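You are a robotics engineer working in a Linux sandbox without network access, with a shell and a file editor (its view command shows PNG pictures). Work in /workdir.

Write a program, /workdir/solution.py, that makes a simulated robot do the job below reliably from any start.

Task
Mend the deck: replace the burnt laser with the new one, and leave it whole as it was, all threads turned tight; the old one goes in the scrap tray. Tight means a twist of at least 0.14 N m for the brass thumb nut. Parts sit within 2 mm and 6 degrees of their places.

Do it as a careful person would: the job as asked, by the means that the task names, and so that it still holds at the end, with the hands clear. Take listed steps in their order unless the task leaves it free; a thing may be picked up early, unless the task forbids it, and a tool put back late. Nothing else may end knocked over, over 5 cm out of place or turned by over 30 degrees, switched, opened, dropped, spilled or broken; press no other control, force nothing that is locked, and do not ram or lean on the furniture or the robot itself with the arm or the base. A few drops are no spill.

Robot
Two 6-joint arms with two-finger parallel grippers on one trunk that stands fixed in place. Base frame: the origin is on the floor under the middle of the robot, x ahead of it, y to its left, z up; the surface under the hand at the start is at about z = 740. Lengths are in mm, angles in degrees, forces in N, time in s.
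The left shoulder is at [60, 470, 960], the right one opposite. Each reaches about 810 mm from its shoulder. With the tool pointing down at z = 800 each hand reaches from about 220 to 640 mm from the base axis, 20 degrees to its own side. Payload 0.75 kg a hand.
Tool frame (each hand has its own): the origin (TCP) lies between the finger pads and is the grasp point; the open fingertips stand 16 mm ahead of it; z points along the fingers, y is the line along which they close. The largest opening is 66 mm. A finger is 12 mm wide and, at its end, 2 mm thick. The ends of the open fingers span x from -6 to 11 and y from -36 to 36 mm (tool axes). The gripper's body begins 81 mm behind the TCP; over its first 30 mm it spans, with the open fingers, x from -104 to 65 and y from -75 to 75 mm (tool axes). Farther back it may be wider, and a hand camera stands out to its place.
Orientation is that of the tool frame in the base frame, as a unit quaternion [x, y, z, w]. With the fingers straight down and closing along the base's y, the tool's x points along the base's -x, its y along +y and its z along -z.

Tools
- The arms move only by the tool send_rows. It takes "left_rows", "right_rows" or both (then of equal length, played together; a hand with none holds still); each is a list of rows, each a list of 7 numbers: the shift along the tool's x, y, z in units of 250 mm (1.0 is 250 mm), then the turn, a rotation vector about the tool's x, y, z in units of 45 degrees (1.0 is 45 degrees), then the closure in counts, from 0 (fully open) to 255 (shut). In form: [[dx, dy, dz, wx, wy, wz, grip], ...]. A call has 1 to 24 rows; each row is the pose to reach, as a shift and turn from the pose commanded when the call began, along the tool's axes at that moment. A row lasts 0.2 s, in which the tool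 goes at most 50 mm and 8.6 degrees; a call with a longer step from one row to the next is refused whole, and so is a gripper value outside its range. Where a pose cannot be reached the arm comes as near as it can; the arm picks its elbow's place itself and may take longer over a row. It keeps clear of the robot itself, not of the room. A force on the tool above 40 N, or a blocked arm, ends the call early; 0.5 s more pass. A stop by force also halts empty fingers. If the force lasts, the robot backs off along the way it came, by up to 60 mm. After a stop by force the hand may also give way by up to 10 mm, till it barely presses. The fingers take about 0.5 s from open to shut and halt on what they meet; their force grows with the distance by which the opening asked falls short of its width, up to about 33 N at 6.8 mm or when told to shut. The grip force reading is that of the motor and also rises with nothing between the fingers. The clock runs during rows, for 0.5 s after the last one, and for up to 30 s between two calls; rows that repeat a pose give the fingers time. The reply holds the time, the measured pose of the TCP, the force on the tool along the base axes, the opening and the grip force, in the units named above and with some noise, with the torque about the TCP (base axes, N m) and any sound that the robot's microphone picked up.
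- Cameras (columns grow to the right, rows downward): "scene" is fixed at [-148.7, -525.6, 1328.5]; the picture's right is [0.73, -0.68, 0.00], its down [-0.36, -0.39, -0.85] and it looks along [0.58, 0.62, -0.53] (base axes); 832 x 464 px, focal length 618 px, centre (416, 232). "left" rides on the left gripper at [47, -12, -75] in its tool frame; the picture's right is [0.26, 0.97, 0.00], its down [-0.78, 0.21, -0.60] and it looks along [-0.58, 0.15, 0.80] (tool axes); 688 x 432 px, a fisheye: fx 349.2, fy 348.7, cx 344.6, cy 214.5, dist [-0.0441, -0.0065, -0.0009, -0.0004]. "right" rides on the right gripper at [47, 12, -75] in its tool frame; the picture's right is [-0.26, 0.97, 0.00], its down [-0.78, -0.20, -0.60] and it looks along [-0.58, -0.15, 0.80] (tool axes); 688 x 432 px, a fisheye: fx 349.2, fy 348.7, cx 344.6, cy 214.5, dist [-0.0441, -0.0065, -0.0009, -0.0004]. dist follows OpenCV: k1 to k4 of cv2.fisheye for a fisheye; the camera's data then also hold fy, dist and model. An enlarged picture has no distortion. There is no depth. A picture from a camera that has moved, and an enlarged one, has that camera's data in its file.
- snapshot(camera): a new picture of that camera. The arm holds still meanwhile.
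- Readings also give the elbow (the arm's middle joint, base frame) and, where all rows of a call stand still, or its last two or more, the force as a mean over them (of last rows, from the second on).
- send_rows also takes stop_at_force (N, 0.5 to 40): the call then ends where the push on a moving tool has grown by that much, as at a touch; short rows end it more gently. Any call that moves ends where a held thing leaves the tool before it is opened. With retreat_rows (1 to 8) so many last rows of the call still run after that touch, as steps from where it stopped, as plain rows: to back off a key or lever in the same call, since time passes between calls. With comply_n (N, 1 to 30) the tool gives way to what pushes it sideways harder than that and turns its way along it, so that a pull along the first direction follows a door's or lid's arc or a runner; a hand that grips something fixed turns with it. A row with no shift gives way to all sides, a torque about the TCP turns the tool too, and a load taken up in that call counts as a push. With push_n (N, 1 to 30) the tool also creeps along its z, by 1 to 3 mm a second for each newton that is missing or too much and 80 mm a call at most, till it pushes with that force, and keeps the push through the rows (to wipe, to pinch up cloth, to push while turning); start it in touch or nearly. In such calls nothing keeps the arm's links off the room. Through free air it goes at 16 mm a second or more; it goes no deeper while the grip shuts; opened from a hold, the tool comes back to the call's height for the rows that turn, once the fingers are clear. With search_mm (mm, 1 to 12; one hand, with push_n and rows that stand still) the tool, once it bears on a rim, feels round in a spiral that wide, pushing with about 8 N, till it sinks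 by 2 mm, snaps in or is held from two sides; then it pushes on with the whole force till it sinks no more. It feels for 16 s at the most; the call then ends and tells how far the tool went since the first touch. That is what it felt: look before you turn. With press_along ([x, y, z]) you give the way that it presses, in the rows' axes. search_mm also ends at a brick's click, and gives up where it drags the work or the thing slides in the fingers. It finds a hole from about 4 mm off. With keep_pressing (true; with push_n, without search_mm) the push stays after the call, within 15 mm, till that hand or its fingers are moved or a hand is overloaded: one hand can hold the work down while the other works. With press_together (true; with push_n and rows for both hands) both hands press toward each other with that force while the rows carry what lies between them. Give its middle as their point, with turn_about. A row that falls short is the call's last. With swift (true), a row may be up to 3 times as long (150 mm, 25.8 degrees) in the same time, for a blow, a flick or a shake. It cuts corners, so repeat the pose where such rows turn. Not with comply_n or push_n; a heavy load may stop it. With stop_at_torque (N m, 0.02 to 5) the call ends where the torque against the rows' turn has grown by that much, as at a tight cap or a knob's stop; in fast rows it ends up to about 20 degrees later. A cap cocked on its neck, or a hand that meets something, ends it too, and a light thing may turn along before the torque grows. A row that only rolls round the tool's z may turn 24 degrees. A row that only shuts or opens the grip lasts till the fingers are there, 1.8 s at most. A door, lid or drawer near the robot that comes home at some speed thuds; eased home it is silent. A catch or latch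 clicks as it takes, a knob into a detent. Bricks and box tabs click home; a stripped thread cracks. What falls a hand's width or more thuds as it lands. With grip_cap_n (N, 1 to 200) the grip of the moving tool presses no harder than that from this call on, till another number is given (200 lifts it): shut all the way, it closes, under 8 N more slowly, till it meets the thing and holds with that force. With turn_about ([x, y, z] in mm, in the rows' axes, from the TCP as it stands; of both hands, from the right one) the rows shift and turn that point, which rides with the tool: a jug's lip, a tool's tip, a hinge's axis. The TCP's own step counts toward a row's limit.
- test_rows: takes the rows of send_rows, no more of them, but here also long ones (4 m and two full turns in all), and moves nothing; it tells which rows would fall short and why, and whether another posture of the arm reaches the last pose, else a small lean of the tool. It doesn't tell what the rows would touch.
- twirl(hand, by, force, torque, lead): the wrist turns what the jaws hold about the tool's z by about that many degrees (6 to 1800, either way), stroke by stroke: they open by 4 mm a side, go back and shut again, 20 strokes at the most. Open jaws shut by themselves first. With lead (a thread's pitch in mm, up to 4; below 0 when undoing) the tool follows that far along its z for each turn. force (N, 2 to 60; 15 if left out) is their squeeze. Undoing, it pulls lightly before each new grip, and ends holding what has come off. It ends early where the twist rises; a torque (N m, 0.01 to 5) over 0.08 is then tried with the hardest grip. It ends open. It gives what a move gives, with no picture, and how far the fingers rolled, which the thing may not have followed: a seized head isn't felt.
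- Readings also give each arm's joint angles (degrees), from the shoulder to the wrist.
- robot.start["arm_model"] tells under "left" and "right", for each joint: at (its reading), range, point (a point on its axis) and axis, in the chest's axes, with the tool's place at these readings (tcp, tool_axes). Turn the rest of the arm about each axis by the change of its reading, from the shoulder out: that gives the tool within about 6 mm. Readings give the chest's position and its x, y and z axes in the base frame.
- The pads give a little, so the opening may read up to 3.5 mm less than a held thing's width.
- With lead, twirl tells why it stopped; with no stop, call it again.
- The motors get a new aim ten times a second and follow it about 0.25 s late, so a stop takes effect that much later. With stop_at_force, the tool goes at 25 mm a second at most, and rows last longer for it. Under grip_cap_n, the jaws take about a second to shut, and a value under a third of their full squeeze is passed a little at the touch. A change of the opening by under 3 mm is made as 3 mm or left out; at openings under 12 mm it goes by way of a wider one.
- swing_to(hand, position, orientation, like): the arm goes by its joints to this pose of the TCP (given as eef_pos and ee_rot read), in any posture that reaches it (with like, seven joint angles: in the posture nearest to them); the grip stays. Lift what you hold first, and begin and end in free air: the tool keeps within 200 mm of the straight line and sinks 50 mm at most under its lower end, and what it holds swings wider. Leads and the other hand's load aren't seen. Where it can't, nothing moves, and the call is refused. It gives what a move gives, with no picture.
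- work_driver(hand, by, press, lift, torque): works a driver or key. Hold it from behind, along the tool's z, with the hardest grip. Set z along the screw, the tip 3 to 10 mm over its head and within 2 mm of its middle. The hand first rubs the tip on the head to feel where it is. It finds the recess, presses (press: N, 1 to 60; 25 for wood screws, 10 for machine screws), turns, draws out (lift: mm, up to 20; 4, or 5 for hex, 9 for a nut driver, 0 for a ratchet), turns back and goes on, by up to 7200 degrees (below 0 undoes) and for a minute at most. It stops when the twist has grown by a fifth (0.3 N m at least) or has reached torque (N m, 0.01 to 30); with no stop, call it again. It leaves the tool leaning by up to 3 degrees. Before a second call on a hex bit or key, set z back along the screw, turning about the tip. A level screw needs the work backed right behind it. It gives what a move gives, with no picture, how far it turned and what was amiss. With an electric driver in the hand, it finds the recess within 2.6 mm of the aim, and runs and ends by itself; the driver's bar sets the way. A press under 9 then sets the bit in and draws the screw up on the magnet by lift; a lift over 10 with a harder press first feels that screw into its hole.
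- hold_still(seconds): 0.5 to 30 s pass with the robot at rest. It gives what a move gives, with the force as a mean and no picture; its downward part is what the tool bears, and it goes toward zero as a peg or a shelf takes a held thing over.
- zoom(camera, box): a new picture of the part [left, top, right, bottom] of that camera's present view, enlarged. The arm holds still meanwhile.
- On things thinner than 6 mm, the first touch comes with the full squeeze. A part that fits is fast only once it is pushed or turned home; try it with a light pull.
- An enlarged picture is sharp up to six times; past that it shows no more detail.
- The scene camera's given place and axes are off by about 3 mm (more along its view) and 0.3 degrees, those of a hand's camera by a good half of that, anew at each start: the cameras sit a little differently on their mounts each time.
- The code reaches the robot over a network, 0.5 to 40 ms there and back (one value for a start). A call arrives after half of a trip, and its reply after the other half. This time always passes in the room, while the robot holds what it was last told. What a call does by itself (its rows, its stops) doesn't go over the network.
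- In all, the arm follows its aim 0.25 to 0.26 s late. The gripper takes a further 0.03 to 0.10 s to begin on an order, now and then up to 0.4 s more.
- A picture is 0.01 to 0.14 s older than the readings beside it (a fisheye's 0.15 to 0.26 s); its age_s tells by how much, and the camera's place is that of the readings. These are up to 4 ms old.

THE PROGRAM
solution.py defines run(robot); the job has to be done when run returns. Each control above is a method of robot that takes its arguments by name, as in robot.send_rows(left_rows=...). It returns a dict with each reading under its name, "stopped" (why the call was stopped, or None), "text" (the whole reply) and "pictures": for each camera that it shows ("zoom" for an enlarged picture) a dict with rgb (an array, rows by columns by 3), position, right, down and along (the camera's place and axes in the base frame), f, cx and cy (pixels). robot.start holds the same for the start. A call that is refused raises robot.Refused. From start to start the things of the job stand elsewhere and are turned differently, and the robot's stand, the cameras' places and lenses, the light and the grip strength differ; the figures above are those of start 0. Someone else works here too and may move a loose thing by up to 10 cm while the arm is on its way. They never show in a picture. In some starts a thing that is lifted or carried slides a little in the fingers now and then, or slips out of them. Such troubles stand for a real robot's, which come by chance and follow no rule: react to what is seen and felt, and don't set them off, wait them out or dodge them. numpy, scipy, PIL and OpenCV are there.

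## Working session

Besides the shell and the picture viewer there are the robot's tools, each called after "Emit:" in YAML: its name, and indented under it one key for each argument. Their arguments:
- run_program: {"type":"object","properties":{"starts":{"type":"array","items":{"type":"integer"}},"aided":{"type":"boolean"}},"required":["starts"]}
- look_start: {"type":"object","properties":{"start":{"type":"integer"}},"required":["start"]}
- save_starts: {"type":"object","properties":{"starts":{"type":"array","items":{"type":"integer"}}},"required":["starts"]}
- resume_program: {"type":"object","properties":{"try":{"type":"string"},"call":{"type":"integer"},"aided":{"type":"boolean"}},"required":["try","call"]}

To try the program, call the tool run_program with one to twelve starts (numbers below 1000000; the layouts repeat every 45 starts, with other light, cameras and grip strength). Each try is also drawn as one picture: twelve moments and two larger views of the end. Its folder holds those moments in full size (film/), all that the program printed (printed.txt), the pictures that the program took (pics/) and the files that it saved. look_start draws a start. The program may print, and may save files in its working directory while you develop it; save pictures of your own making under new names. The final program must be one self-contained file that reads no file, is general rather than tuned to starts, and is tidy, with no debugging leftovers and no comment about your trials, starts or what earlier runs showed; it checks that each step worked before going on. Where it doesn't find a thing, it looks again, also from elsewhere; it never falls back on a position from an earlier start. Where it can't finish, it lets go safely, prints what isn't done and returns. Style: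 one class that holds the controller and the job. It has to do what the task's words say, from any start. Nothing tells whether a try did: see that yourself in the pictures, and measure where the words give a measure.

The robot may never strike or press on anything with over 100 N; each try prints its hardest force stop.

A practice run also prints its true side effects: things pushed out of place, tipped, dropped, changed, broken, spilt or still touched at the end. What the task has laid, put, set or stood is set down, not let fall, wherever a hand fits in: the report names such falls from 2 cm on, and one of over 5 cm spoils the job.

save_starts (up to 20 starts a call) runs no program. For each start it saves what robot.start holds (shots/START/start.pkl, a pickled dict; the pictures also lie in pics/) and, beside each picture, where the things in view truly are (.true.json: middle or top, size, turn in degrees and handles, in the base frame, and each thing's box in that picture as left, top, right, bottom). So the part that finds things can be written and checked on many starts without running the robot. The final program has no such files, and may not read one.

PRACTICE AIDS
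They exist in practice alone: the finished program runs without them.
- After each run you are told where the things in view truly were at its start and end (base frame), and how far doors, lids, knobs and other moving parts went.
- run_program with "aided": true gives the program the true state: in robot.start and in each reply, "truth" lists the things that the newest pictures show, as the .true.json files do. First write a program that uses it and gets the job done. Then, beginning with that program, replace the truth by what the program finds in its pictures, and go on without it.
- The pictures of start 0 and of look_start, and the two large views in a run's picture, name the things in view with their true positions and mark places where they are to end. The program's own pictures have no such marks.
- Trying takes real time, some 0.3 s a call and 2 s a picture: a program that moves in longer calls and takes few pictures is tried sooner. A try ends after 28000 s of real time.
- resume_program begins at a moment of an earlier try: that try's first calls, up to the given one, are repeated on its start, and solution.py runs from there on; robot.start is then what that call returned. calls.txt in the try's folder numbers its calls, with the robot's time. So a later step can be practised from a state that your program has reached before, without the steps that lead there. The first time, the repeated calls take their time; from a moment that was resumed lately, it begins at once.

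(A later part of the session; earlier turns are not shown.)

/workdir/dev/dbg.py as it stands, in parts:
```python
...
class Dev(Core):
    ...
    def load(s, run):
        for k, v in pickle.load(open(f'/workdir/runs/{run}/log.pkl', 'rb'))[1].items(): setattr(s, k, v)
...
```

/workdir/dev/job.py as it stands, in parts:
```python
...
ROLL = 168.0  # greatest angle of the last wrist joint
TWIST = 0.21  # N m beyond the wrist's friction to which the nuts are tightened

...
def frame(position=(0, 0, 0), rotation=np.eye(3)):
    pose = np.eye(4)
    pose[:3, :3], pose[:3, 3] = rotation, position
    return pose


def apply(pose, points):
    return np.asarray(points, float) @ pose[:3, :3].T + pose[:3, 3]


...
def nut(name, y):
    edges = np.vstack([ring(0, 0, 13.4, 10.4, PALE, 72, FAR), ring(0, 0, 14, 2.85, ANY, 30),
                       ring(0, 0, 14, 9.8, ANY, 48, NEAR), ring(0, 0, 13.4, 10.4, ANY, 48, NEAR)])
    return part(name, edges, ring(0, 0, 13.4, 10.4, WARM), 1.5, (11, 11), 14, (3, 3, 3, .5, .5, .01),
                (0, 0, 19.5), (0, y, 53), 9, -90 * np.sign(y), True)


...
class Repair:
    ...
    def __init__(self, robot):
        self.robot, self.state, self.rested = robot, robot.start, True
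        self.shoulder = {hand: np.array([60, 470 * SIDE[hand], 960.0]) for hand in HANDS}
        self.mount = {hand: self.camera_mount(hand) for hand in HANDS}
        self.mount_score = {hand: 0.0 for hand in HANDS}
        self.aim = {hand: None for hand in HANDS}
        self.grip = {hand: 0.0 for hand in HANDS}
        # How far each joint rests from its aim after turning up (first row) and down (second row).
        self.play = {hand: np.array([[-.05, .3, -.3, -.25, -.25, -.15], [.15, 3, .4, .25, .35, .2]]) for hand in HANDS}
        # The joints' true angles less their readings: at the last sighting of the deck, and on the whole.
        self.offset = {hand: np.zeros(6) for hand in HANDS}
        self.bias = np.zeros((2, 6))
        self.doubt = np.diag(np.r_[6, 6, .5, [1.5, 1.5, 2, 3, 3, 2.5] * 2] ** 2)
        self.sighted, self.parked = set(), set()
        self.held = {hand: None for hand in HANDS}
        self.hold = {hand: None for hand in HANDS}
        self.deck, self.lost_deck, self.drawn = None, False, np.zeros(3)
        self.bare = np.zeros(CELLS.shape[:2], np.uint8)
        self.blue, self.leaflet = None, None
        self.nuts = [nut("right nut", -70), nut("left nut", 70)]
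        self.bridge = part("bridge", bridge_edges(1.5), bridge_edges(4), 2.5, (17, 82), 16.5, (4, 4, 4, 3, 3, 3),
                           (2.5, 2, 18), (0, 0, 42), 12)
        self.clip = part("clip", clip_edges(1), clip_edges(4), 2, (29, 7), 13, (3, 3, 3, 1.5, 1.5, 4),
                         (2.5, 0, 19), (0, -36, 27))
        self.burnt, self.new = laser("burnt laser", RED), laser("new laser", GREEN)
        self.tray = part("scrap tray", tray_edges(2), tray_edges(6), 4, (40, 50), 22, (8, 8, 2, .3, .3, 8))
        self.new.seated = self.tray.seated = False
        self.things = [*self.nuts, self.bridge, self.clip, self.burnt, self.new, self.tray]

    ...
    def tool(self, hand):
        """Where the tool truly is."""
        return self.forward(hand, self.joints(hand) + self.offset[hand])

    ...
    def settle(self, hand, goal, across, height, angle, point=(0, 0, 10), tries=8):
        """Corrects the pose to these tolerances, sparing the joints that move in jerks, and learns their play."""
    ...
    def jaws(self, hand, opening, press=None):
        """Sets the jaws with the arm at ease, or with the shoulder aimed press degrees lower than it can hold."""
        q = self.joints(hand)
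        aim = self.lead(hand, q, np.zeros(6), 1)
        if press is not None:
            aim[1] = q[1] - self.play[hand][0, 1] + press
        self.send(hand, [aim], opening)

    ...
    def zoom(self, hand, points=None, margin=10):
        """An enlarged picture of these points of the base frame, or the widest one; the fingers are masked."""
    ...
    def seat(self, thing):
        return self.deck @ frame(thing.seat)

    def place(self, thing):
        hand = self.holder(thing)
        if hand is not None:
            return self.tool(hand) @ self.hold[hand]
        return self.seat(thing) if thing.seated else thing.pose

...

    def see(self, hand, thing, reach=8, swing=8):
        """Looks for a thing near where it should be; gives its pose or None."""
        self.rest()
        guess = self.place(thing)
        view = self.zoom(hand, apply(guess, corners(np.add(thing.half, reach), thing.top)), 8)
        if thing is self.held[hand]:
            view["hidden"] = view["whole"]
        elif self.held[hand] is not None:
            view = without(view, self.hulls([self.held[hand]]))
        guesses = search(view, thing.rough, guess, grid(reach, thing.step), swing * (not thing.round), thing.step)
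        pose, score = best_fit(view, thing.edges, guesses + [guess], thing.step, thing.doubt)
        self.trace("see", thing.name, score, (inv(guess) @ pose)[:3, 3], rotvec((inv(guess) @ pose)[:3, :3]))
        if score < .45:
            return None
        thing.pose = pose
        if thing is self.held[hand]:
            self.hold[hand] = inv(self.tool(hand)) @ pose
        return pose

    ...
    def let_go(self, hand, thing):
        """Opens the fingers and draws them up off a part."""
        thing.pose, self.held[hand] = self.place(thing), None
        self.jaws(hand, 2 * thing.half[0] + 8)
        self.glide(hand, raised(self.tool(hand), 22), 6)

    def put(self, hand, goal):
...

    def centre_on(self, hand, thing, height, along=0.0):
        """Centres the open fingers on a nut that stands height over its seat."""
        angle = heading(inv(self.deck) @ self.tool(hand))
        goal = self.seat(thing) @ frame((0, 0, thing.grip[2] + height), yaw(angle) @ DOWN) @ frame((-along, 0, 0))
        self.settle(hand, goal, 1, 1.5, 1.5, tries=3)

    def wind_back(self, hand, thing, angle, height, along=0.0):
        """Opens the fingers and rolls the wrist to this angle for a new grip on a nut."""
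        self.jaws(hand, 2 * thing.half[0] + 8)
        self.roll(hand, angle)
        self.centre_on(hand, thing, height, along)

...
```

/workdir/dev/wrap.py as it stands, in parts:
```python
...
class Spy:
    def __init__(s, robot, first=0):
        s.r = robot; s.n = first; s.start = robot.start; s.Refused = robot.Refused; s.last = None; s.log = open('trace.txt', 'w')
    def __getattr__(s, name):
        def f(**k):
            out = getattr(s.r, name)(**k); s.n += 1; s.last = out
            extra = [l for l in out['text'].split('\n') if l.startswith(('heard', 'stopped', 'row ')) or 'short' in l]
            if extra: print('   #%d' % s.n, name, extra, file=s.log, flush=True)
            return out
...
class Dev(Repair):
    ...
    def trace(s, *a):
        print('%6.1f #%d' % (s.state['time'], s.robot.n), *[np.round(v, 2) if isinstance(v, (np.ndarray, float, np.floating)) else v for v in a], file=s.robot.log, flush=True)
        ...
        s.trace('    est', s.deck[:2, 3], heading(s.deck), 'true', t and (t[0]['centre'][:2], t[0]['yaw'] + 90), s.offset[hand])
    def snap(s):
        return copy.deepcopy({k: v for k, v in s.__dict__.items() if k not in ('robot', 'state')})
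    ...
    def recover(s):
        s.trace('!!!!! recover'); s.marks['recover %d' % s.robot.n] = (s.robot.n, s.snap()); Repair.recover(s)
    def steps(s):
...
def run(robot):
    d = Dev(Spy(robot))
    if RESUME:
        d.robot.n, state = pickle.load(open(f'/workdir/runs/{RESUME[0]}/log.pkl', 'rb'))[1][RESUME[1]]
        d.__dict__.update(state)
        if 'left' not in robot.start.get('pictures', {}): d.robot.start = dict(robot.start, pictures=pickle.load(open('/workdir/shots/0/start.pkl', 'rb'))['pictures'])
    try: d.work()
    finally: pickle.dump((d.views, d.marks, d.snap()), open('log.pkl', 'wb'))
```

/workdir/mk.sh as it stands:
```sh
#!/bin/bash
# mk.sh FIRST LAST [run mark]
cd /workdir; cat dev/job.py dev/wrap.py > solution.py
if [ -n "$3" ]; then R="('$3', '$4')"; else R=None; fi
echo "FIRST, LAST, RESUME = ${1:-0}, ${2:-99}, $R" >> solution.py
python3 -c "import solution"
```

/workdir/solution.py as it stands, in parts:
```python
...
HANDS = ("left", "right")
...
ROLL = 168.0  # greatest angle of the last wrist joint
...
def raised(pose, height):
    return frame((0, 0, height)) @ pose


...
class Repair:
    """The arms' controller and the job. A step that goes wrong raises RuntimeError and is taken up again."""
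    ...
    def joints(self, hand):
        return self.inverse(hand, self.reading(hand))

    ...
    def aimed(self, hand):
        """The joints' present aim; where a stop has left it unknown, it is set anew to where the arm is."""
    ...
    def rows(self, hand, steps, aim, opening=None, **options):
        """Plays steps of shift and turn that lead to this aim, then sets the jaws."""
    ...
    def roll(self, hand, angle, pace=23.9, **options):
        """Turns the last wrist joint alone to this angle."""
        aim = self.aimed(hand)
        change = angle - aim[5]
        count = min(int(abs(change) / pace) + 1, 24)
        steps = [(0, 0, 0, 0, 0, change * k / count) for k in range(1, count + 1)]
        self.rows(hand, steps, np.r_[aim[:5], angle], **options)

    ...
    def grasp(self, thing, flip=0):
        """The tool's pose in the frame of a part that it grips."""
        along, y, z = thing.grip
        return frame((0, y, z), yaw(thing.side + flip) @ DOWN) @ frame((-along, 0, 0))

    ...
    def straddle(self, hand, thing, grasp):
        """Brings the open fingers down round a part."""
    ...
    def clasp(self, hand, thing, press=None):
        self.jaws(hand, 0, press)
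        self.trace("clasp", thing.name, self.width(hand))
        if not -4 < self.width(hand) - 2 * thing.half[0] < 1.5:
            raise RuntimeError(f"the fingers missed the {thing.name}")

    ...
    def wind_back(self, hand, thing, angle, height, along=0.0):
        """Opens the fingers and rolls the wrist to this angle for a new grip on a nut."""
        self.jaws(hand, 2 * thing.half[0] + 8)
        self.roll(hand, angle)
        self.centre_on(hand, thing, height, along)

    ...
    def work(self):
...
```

View /workdir/pics/m.png

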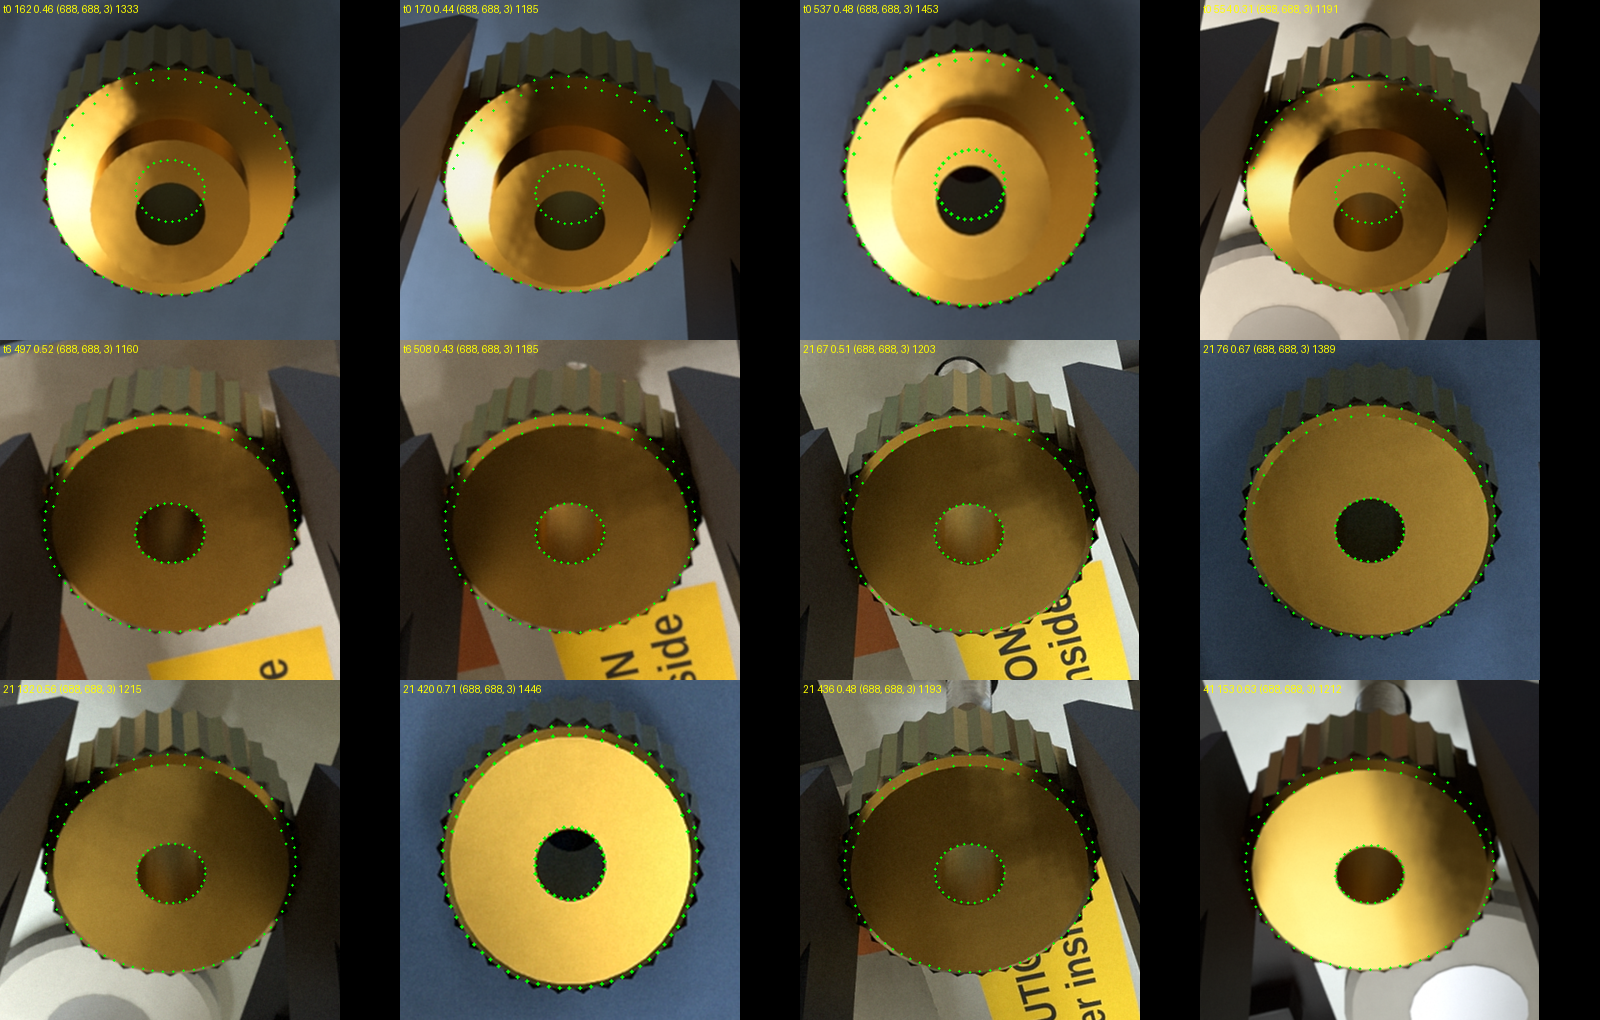

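```bash
cd /workdir && python3 - <<'E'
s=open('dev/wrap.py').read()
s=s.replace("s.log = open('trace.txt', 'w')","s.log = open('trace.txt', 'w'); s.calls = []; s.owner = None; s.watch = False")
s=s.replace("""            if extra: print(""","""            s.calls.append(dict({k2: out[k2] for k2 in out if k2 not in ('pictures', 'text', 'truth')}, n=s.n, name=name, args=k, extra=extra))
            if s.watch and name == 'send_rows':
                t = s.r.snapshot(camera='scene')['truth']
                print('   #%d' % s.n, [(x['name'][:10], x['centre'], x['yaw']) for x in t if 'centre' in x and s.watch in x['name']], *[(out[h + '_eef_pos'], out[h + '_ft_force'], out[h + '_gripper_width']) for h in HANDS if h + '_rows' in k], file=s.log, flush=True)
            if extra: print(""")
s=s.replace("    def snap(s):","""    def rows(s, hand, steps, aim, opening=None, **o):
        n = len(s.robot.calls); before = s.aim[hand]
        try: Repair.rows(s, hand, steps, aim, opening, **o)
        finally:
            if len(s.robot.calls) > n: s.robot.calls[n].update(hand=hand, aim=aim, before=before, q=s.joints(hand), play=s.play[hand].copy(), held=getattr(s.held[hand], 'name', None), who=[f.name for f in traceback.extract_stack()[-5:-1]])
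    def snap(s):""")
s=s.replace("    try: d.work()","    d.robot.watch = globals().get('WATCH')\n    try: globals().get('MAIN', Dev.work)(d)")
s=s.replace("    finally: pickle.dump((d.views, d.marks, d.snap()), open('log.pkl', 'wb'))","    finally:\n        pickle.dump((d.views, d.marks, d.snap()), open('log.pkl', 'wb')); pickle.dump(d.robot.calls, open('calls.pkl', 'wb'))")
open('dev/wrap.py','w').write(s)
E
./mk.sh 3 4 024_start41 "take_off left nut"; cat >> solution.py <<'E'
WATCH='drive deck'
def MAIN(d):
    thing=d.nuts[1]; hand='right'
    d.straddle(hand, thing, raised(d.grasp(thing), .5))
    d.clasp(hand, thing, .3)
    a=d.aimed(hand)[5]
    for q in np.linspace(a,-ROLL,8)[1:]: d.roll(hand,q)
    d.wind_back(hand,thing,ROLL,1)
    d.clasp(hand,thing)
E
python3 -c "
import pickle
print({k:v[0] for k,v in pickle.load(open('runs/024_start41/log.pkl','rb'))[1].items()})"
```

```text
{'survey': 0, 'draw_near': 22, 'take_off right nut': 22, 'take_off left nut': 81, 'recover 100': 100, 'take_off bridge': 164, 'take_off clip': 188, 'scrap': 211, 'install new laser': 257, 'install clip': 317, 'install bridge': 372, 'fasten right nut': 421, 'fasten left nut': 525, 'put_back': 632, 'empty_hands': 632, 'withdraw': 632}
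```

Emit:
resume_program:
  try: "024_start41"
  call: 81
  aided: true

```text
start 41: the program ran to its end; ended at 159 s after 46 calls; force stops 0; side effects: drive nut0 is still touched; picture: runs/025_start41/film.png
truly, at the start (base frame, mm): new laser middle [438.0, -303.0, 756.0], turned 117.0 degrees; clamp bridge middle [465.0, -140.0, 798.0], turned -90.0 degrees; laser clip middle [465.0, -176.0, 782.0], turned -90.0 degrees; brass thumb nut middle [465.0, -70.0, 808.0], turned -90.0 degrees; brass thumb nut middle [465.0, -210.0, 808.0], turned -90.0 degrees; burnt laser middle [465.0, -166.0, 776.0], turned -90.0 degrees; scrap tray top [426.0, 18.0, 752.0], turned 160.0 degrees; scrap tray middle [426.0, 18.0, 759.0], turned 160.0 degrees; blue job tray middle [425.0, -140.0, 767.0], turned -90.0 degrees; drive deck chassis middle [465.0, -140.0, 779.0], turned -90.0 degrees; leaflet middle [685.0, -160.0, 873.0], turned -90.0 degrees
truly, at the end (base frame, mm): new laser middle [438.0, -303.0, 756.0], turned 117.0 degrees; clamp bridge middle [465.0, -141.0, 798.0], turned -90.0 degrees; laser clip middle [465.0, -177.0, 782.0], turned -90.0 degrees; brass thumb nut middle [465.0, -71.0, 809.0], turned -151.0 degrees; brass thumb nut middle [380.0, -263.0, 755.0], turned 90.0 degrees; burnt laser middle [465.0, -166.0, 776.0], turned -90.0 degrees; scrap tray top [426.0, 18.0, 752.0], turned 160.0 degrees; drive deck chassis middle [465.0, -141.0, 779.0], turned -90.0 degrees; blue job tray middle [425.0, -140.0, 767.0], turned -90.0 degrees; scrap tray middle [426.0, 18.0, 759.0], turned 160.0 degrees; leaflet middle [685.0, -160.0, 873.0], turned -90.0 degrees
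```

```bash
cd /workdir && cat runs/025_start41/trace.txt | cut -c1-220
```

```text
   #82 [('drive deck', [465.0, -141.0, 779.0], -90.0)] ([378.0, -264.4, 850.2], [-2.6, -0.6, -8.4], 32.8)
   #83 [('drive deck', [465.0, -141.0, 779.0], -90.0)] ([452.9, -95.5, 846.7], [-15.2, -15.3, -0.2], 32.8)
   #84 [('drive deck', [465.0, -141.0, 779.0], -90.0)] ([463.1, -72.8, 845.0], [-17.9, -18.5, -1.1], 32.8)
 136.3 #86 deck right 8 0.64 [ 1.54 -0.19 -1.  ] [-0.01 -0.38 -0.11]
 136.3 #86     est [ 464.56 -141.68] 0.33 true ([465.0, -141.0], 0.0) [-0.02 -0.11  0.23  0.03  0.15  3.25]
   #87 [('drive deck', [465.0, -141.0, 779.0], -90.0)] ([464.6, -70.9, 835.3], [3.8, 3.9, 4.4], 32.8)
 138.3 #89 deck right 8 0.65 [-0.13 -0.33  0.  ] [-0.07 -0.04  0.04]
 138.3 #89     est [ 464.25 -141.94] 0.3 true ([465.0, -141.0], 0.0) [-0.05 -0.15  0.29  0.11  0.11  3.28]
   #90 [('drive deck', [465.0, -141.0, 779.0], -90.0)] ([462.9, -72.6, 818.1], [-3.6, -1.5, -1.0], 32.8)
   #91 [('drive deck', [465.0, -141.0, 779.0], -90.0)] ([465.1, -71.3, 818.1], [11.0, 12.7, -3.8], 32.8)
   #92 [('drive deck', [465.0, -141.0, 779.0], -90.0)] ([465.1, -71.1, 820.9], [14.1, 13.3, -4.2], 32.8)
 141.7 #92 settle 2 [-0.34  0.15  0.07 -0.33  0.3   0.01]
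   #93 [('drive deck', [465.0, -141.0, 779.0], -90.0)] ([465.1, -71.5, 820.3], [-1.8, -2.8, 9.2], 20.8)
 142.9 #93 clasp left nut 20.8
   #94 [('drive deck', [465.0, -141.0, 779.0], -90.0)] ([465.5, -71.3, 820.8], [-10.9, -11.8, 7.5], 20.8)
   #95 [('drive deck', [465.0, -141.0, 779.0], -90.0)] ([465.6, -71.0, 821.0], [-9.9, -9.9, 4.8], 20.8)
   #96 [('drive deck', [465.0, -141.0, 779.0], -90.0)] ([465.4, -70.5, 821.0], [-3.8, -2.5, 6.9], 20.8)
   #97 [('drive deck', [465.0, -141.0, 779.0], -90.0)] ([465.0, -70.2, 821.0], [7.8, 7.3, 11.0], 20.8)
   #98 [('drive deck', [465.0, -141.0, 779.0], -90.0)] ([464.6, -70.0, 821.0], [6.7, 7.0, 11.7], 20.8)
   #99 [('drive deck', [465.0, -141.0, 779.0], -90.0)] ([464.3, -70.4, 821.1], [7.7, 7.9, 12.1], 20.8)
   #100 [('drive deck', [465.0, -141.0, 779.0], -90.0)] ([464.5, -71.2, 821.0], [6.1, 6.2, 12.1], 20.8)
   #101 [('drive deck', [465.0, -141.0, 779.0], -90.0)] ([464.1, -71.1, 820.3], [3.3, 3.6, 1.9], 29.9)
   #102 [('drive deck', [465.0, -141.0, 779.0], -90.0)] ([462.0, -73.2, 817.8], [-8.7, -8.6, 0.5], 29.9)
   #103 [('drive deck', [465.0, -141.0, 779.0], -90.0)] ([464.8, -72.2, 818.5], [14.0, 14.2, -4.3], 29.9)
   #104 [('drive deck', [465.0, -141.0, 779.0], -90.0)] ([465.3, -72.0, 820.8], [2.4, 1.7, -5.3], 29.9)
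   #105 [('drive deck', [465.0, -141.0, 779.0], -90.0)] ([465.3, -71.3, 822.0], [19.6, 17.1, -3.2], 29.9)
 157.4 #105 settle 2 [-0.57  0.29 -0.53 -0.7   0.49  0.26]
   #106 [('drive deck', [465.0, -141.0, 779.0], -90.0)] ([464.5, -70.9, 822.1], [3.3, 3.3, 0.1], 20.8)
 158.7 #106 clasp left nut 20.8
```

```bash
cd /workdir && cat > cl.py <<'E'
import pickle,sys,numpy as np
np.set_printoptions(precision=2,suppress=True,linewidth=220,sign=' ',floatmode='fixed')
run,a,b=sys.argv[1],int(sys.argv[2]),int(sys.argv[3])
last={}
for c in pickle.load(open(f'runs/{run}/calls.pkl','rb')):
    if 'hand' not in c: continue
    h=c['hand']; p=last.get(h); last[h]=c
    if a<=c['n']<=b and p is not None and c['aim'] is not None and c['before'] is not None:
        print(c['n'],f"{c['time']:.1f}",c['who'][-2][:6],len(c['args'][h+'_rows']),'daim',c['aim']-c['before'],'dq',c['q']-p['q'],'q-aim',c['q']-c['aim'],c[h+'_gripper_width'],np.array(c[h+'_ft_force']))
E
python3 cl.py 025_start41 82 110; python3 -c "
import pickle
c=pickle.load(open('/workdir/runs/025_start41/calls.pkl','rb'))[-1]; print(c['play'],c['q'])
s=pickle.load(open('/workdir/shots/0/start.pkl','rb')); 
for j in s['arm_model']['right']['joints'] if 'joints' in s['arm_model']['right'] else s['arm_model']['right'].items(): print(j)"
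```

```text
83 134.1 glide 23 daim [ 10.97  31.71 -51.91   0.00  23.05 169.61] dq [ 10.81  29.96 -51.88  -0.16  23.32 169.42] q-aim [-0.11  0.41  0.68 -0.10  0.06 -0.30] 32.8 [-15.20 -15.30  -0.20]
84 135.3 glide 3 daim [  0.94   6.22 -11.82   0.00   5.69  22.12] dq [  0.95   6.14 -11.36   0.01   5.07  22.23] q-aim [-0.10  0.32  1.14 -0.09 -0.56 -0.18] 32.8 [-17.90 -18.50  -1.10]
87 137.3 glide 1 daim [-0.05  0.56  1.87 -0.12 -2.51  0.00] dq [ 0.06  0.69  0.56 -0.09 -1.83  0.24] q-aim [ 0.01  0.45 -0.17 -0.06  0.13  0.06] 32.8 [ 3.80  3.90  4.40]
90 140.1 glide 5 daim [ 0.00 -0.19  1.22 -0.08 -2.14  0.00] dq [-0.04  0.81  1.81  0.10 -2.26 -0.06] q-aim [-0.03  1.45  0.42  0.12  0.01 -0.00] 32.8 [-3.60 -1.50 -1.00]
91 140.9 settle 1 daim [-0.04 -1.40  0.23  0.02 -0.75  0.00] dq [-0.03  0.02 -0.04 -0.09 -0.67 -0.01] q-aim [-0.02  2.87  0.15  0.01  0.09 -0.01] 32.8 [11.00 12.70 -3.80]
92 141.7 settle 1 daim [ 0.07 -0.28  0.00  0.00  0.55  0.00] dq [ 0.05 -0.39  0.21 -0.11 -0.05 -0.00] q-aim [-0.05  2.76  0.36 -0.10 -0.52 -0.02] 32.8 [14.10 13.30 -4.20]
93 142.9 jaws 2 daim [-0.05  2.77  0.17  0.00 -0.41  0.00] dq [-0.07  0.19 -0.26  0.11  0.30 -0.01] q-aim [-0.06  0.19 -0.07  0.01  0.20 -0.03] 20.8 [-1.80 -2.80  9.20]
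94 143.9 MAIN 2 daim [  0.00   0.00   0.00   0.00   0.00 -42.71] dq [  0.00   0.03  -0.16  -0.05   0.07 -42.12] q-aim [-0.06  0.22 -0.23 -0.04  0.27  0.57] 20.8 [-10.90 -11.80   7.50]
95 144.9 MAIN 2 daim [  0.00   0.00   0.00   0.00   0.00 -42.71] dq [  0.01  -0.07   0.10   0.02  -0.16 -42.47] q-aim [-0.05  0.15 -0.14 -0.01  0.11  0.81] 20.8 [-9.90 -9.90  4.80]
96 146.1 MAIN 2 daim [  0.00   0.00   0.00   0.00   0.00 -42.71] dq [  0.04  -0.06   0.12   0.04  -0.18 -43.03] q-aim [-0.01  0.09 -0.02  0.03 -0.07  0.49] 20.8 [-3.80 -2.50  6.90]
97 147.1 MAIN 2 daim [  0.00   0.00   0.00   0.00   0.00 -42.71] dq [ -0.01   0.05  -0.09   0.17   0.12 -42.50] q-aim [-0.02  0.14 -0.11  0.19  0.05  0.70] 20.8 [  7.80   7.30  11.00]
98 148.1 MAIN 2 daim [  0.00   0.00   0.00   0.00   0.00 -42.71] dq [  0.07  -0.03   0.06  -0.09  -0.02 -42.33] q-aim [ 0.05  0.11 -0.05  0.10  0.03  1.08] 20.8 [  6.70   7.00  11.70]
99 149.1 MAIN 2 daim [  0.00   0.00   0.00   0.00   0.00 -42.71] dq [  0.02   0.13  -0.27  -0.07   0.42 -42.73] q-aim [ 0.07  0.23 -0.32  0.04  0.45  1.06] 20.8 [  7.70   7.90  12.10]
100 150.2 MAIN 2 daim [  0.00   0.00   0.00   0.00   0.00 -42.71] dq [ -0.07  -0.11   0.24  -0.01  -0.13 -43.36] q-aim [-0.00  0.12 -0.08  0.03  0.32  0.41] 20.8 [  6.10   6.20  12.10]
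101 151.3 jaws 2 daim [-0.01 -0.89  0.00  0.00  0.23  0.32] dq [ 0.07  0.04  0.05 -0.10 -0.04  0.10] q-aim [ 0.08  1.05 -0.03 -0.07  0.05  0.19] 29.9 [ 3.30  3.60  1.90]
102 155.1 wind_b 15 daim [   0.00    0.00    0.00    0.00    0.00  335.68] dq [ -0.06   0.02   0.46   0.16   0.21 335.09] q-aim [ 0.02  1.07  0.43  0.09  0.26 -0.41] 29.9 [-8.70 -8.60  0.50]
103 155.8 settle 1 daim [-0.16 -1.99  0.24  0.00 -0.71 -0.36] dq [-0.09 -0.08  0.02 -0.12 -0.74  0.10] q-aim [ 0.09  2.98  0.21 -0.03  0.23  0.05] 29.9 [14.00 14.20 -4.30]
104 156.7 settle 1 daim [ 0.24 -0.31  0.02  0.00  0.14  0.00] dq [-0.03 -0.38  0.29  0.02 -0.27 -0.03] q-aim [-0.17  2.90  0.48 -0.01 -0.18  0.02] 29.9 [ 2.40  1.70 -5.30]
105 157.4 settle 1 daim [ 0.05  0.02  0.29  0.00 -0.07  0.00] dq [ 0.03 -0.19  0.14  0.05 -0.20  0.12] q-aim [-0.19  2.69  0.33  0.04 -0.30  0.15] 29.9 [19.60 17.10 -3.20]
106 158.7 jaws 2 daim [-0.19  0.69  0.14  0.00 -0.20  0.05] dq [ 0.11  0.05 -0.12 -0.08  0.21  0.13] q-aim [ 0.11  2.06  0.07 -0.05  0.11  0.23] 20.8 [ 3.30  3.30  0.10]
[[-0.05        0.29248505 -0.3        -0.25       -0.25       -0.15      ]
 [ 0.11310833  2.74194628  0.4         0.25        0.2386543   0.2       ]] [ 4.46279284e+01  5.23608002e+01  5.19039732e+01 -3.81467799e-02
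  7.47910340e+01  1.67919706e+02]
('at', [30.62, 7.37, 0.0, 90.71, -0.07, 82.63, 30.54])
('range', [[-175.0, 175.0], [-104.0, 70.0], [0.0, 0.0], [2.0, 178.0], [-175.0, 175.0], [-105.0, 126.0], [-175.0, 175.0]])
('point', [[60.0, -470.0, -48.1], [60.0, -470.0, 0.0], [60.0, -470.0, 0.0], [143.9, -420.3, 289.9], [314.3, -319.4, 261.8], [399.5, -269.0, 247.7], [398.5, -269.8, 143.0]])
('axis', [[0.0, 0.0, 1.0], [-0.5094, 0.8605, 0.0], [0.0, 0.0, 0.0], [-0.5094, 0.8605, 0.0], [0.852, 0.5043, -0.1405], [-0.5096, 0.8604, -0.0013], [-0.01, -0.0074, -0.9999]])
('slides', [False, False, False, False, False, False, False])
('tcp', [397.6, -270.5, 48.0])
('tool_axes', [[-1.0, -0.0008, 0.0092], [-0.0009, 1.0, -0.0074], [-0.0092, -0.0074, -0.9999]])
```

```bash
cd /workdir && cp dev/job.py dev/job_v1.py && python3 - <<'E'
s=open('dev/job.py').read()
def rep(a,b,n=1):
    global s
    assert s.count(a)==n,(a,s.count(a)); s=s.replace(a,b)
rep("""        self.offset = {hand: np.zeros(6) for hand in HANDS}
        self.bias = np.zeros((2, 6))""","""        self.offset = {hand: SAG.copy() for hand in HANDS}
        self.bias = np.array([SAG, SAG])""")
rep("TWIST = 0.21","SAG = np.array([0, .8, -1, 0, 0, 0])  # how far the joints commonly hang off their readings\nTWIST = 0.21")
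rep("""        if score < .45:
            return None
        thing.pose = pose""","""        if score < (.33 if thing.round else .45):
            return None
        thing.pose = pose""")
rep('''    def centre_on(self, hand, thing, height, along=0.0):
        """Centres the open fingers on a nut that stands height over its seat."""
        angle''','''    def centre_on(self, hand, thing, height, along=1.0):
        """Centres the open fingers on a nut that stands height over its seat; the deck may have slid meanwhile."""
        guess = raised(self.seat(thing), height)
        pose = self.see(hand, thing, 6, guess=guess)
        if pose is None:
            raise RuntimeError(f"the {thing.name} is not between the fingers")
        ray = pose[:3, 3] + [0, 0, thing.top] - (self.tool(hand) @ self.mount[hand])[:3, 3]
        shift = (pose - guess)[:3, 3]
        self.deck = frame(shift - shift[2] * ray / ray[2]) @ self.deck
        angle''')
rep("self.settle(hand, goal, 1, 1.5, 1.5, tries=3)","self.settle(hand, goal, 1.2, 1.8, 1.8, tries=6)")
rep('''    def wind_back(self, hand, thing, angle, height, along=0.0):''','''    def wind_back(self, hand, thing, angle, height):''')
rep('''        self.jaws(hand, 2 * thing.half[0] + 8)
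        self.roll(hand, angle)
        self.centre_on(hand, thing, height, along)''','''        self.jaws(hand, 2 * thing.half[0] + 14)
        self.roll(hand, angle)
        self.centre_on(hand, thing, height)''')
rep('''    def see(self, hand, thing, reach=8, swing=8):''','''    def see(self, hand, thing, reach=8, swing=8, guess=None):''')
rep('''        guess = self.place(thing)
        view = self.zoom(hand, apply(guess''','''        guess = self.place(thing) if guess is None else guess
        view = self.zoom(hand, apply(guess''')
rep("(0, 0, 19.5), (0, y, 53)","(1, 0, 19.5), (0, y, 53)")
rep('''        self.jaws(hand, 2 * thing.half[0] + 8)
        self.roll(hand, self.inverse''','''        self.jaws(hand, 2 * thing.half[0] + 14)
        self.roll(hand, self.inverse''')
open('dev/job.py','w').write(s)
s=open('dev/wrap.py').read()
s=s.replace("""        s.trace('!!!!! recover');""","""        t = s.robot.r.snapshot(camera='scene').get('truth') or []
        s.trace('!!!!! recover', [(x['name'], x['centre'], x['yaw'], x.get('size')) for x in t if 'centre' in x and x['name'].split()[-1] in ('nut', 'laser', 'clip', 'bridge', 'chassis')]); s.robot.n += 1;""")
open('dev/wrap.py','w').write(s)
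E
python3 -c "
import json; print(json.load(open('shots/0/pics/000_scene.true.json')))" | cut -c1-900; ./mk.sh
```

```text
{'time_s': 0.0, 'things': [{'name': 'new laser', 'centre': [345.0, -270.0, 756.0], 'size': [38.0, 32.0, 17.0], 'yaw': -145.0, 'tilt': 0, 'foot_top_z': [748.0, 765.0], 'box': [555, 387, 584, 424]}, {'name': 'clamp bridge', 'centre': [365.0, -40.0, 798.0], 'size': [164.0, 34.0, 16.0], 'yaw': -90.0, 'tilt': 0, 'foot_top_z': [790.0, 806.0], 'box': [399, 260, 498, 324]}, {'name': 'laser clip', 'centre': [365.0, -76.0, 782.0], 'size': [14.0, 58.0, 13.0], 'yaw': -90.0, 'tilt': 0, 'foot_top_z': [775.0, 788.0], 'box': [447, 307, 462, 323]}, {'name': 'brass thumb nut', 'centre': [365.0, 30.0, 808.0], 'size': [22.0, 22.0, 14.0], 'yaw': -90.0, 'tilt': 0, 'foot_top_z': [801.0, 815.0], 'box': [406, 253, 421, 267]}, {'name': 'brass thumb nut', 'centre': [365.0, -110.0, 808.0], 'size': [22.0, 22.0, 14.0], 'yaw': -90.0, 'tilt': 0, 'foot_top_z': [801.0, 815.0], 'box': [476, 295, 492, 311]}, {'name': 'burn
```

```bash
cd /workdir && sed -i "s/x\['yaw'\], x.get('size'))/x['yaw'], x.get('tilt'))/" dev/wrap.py && ./mk.sh && cat > ev.sh <<'E'
#!/bin/bash
# ev.sh RUN : events of a run
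for d in /workdir/runs/$1_start*; do echo "== $(basename $d)"; grep -h "recover\|left the tool\|thud\|crack\|tighten\|True" $d/trace.txt | sed "s/brass thumb //g; s/clamp //g; s/drive deck chassis/deck/g; s/laser clip/clip/g; s/\.0\b//g; s/; the commanded.*//; s/'//g" | cut -c1-${2:-330}; done
E
chmod +x ev.sh
```

```text
(no output)
```

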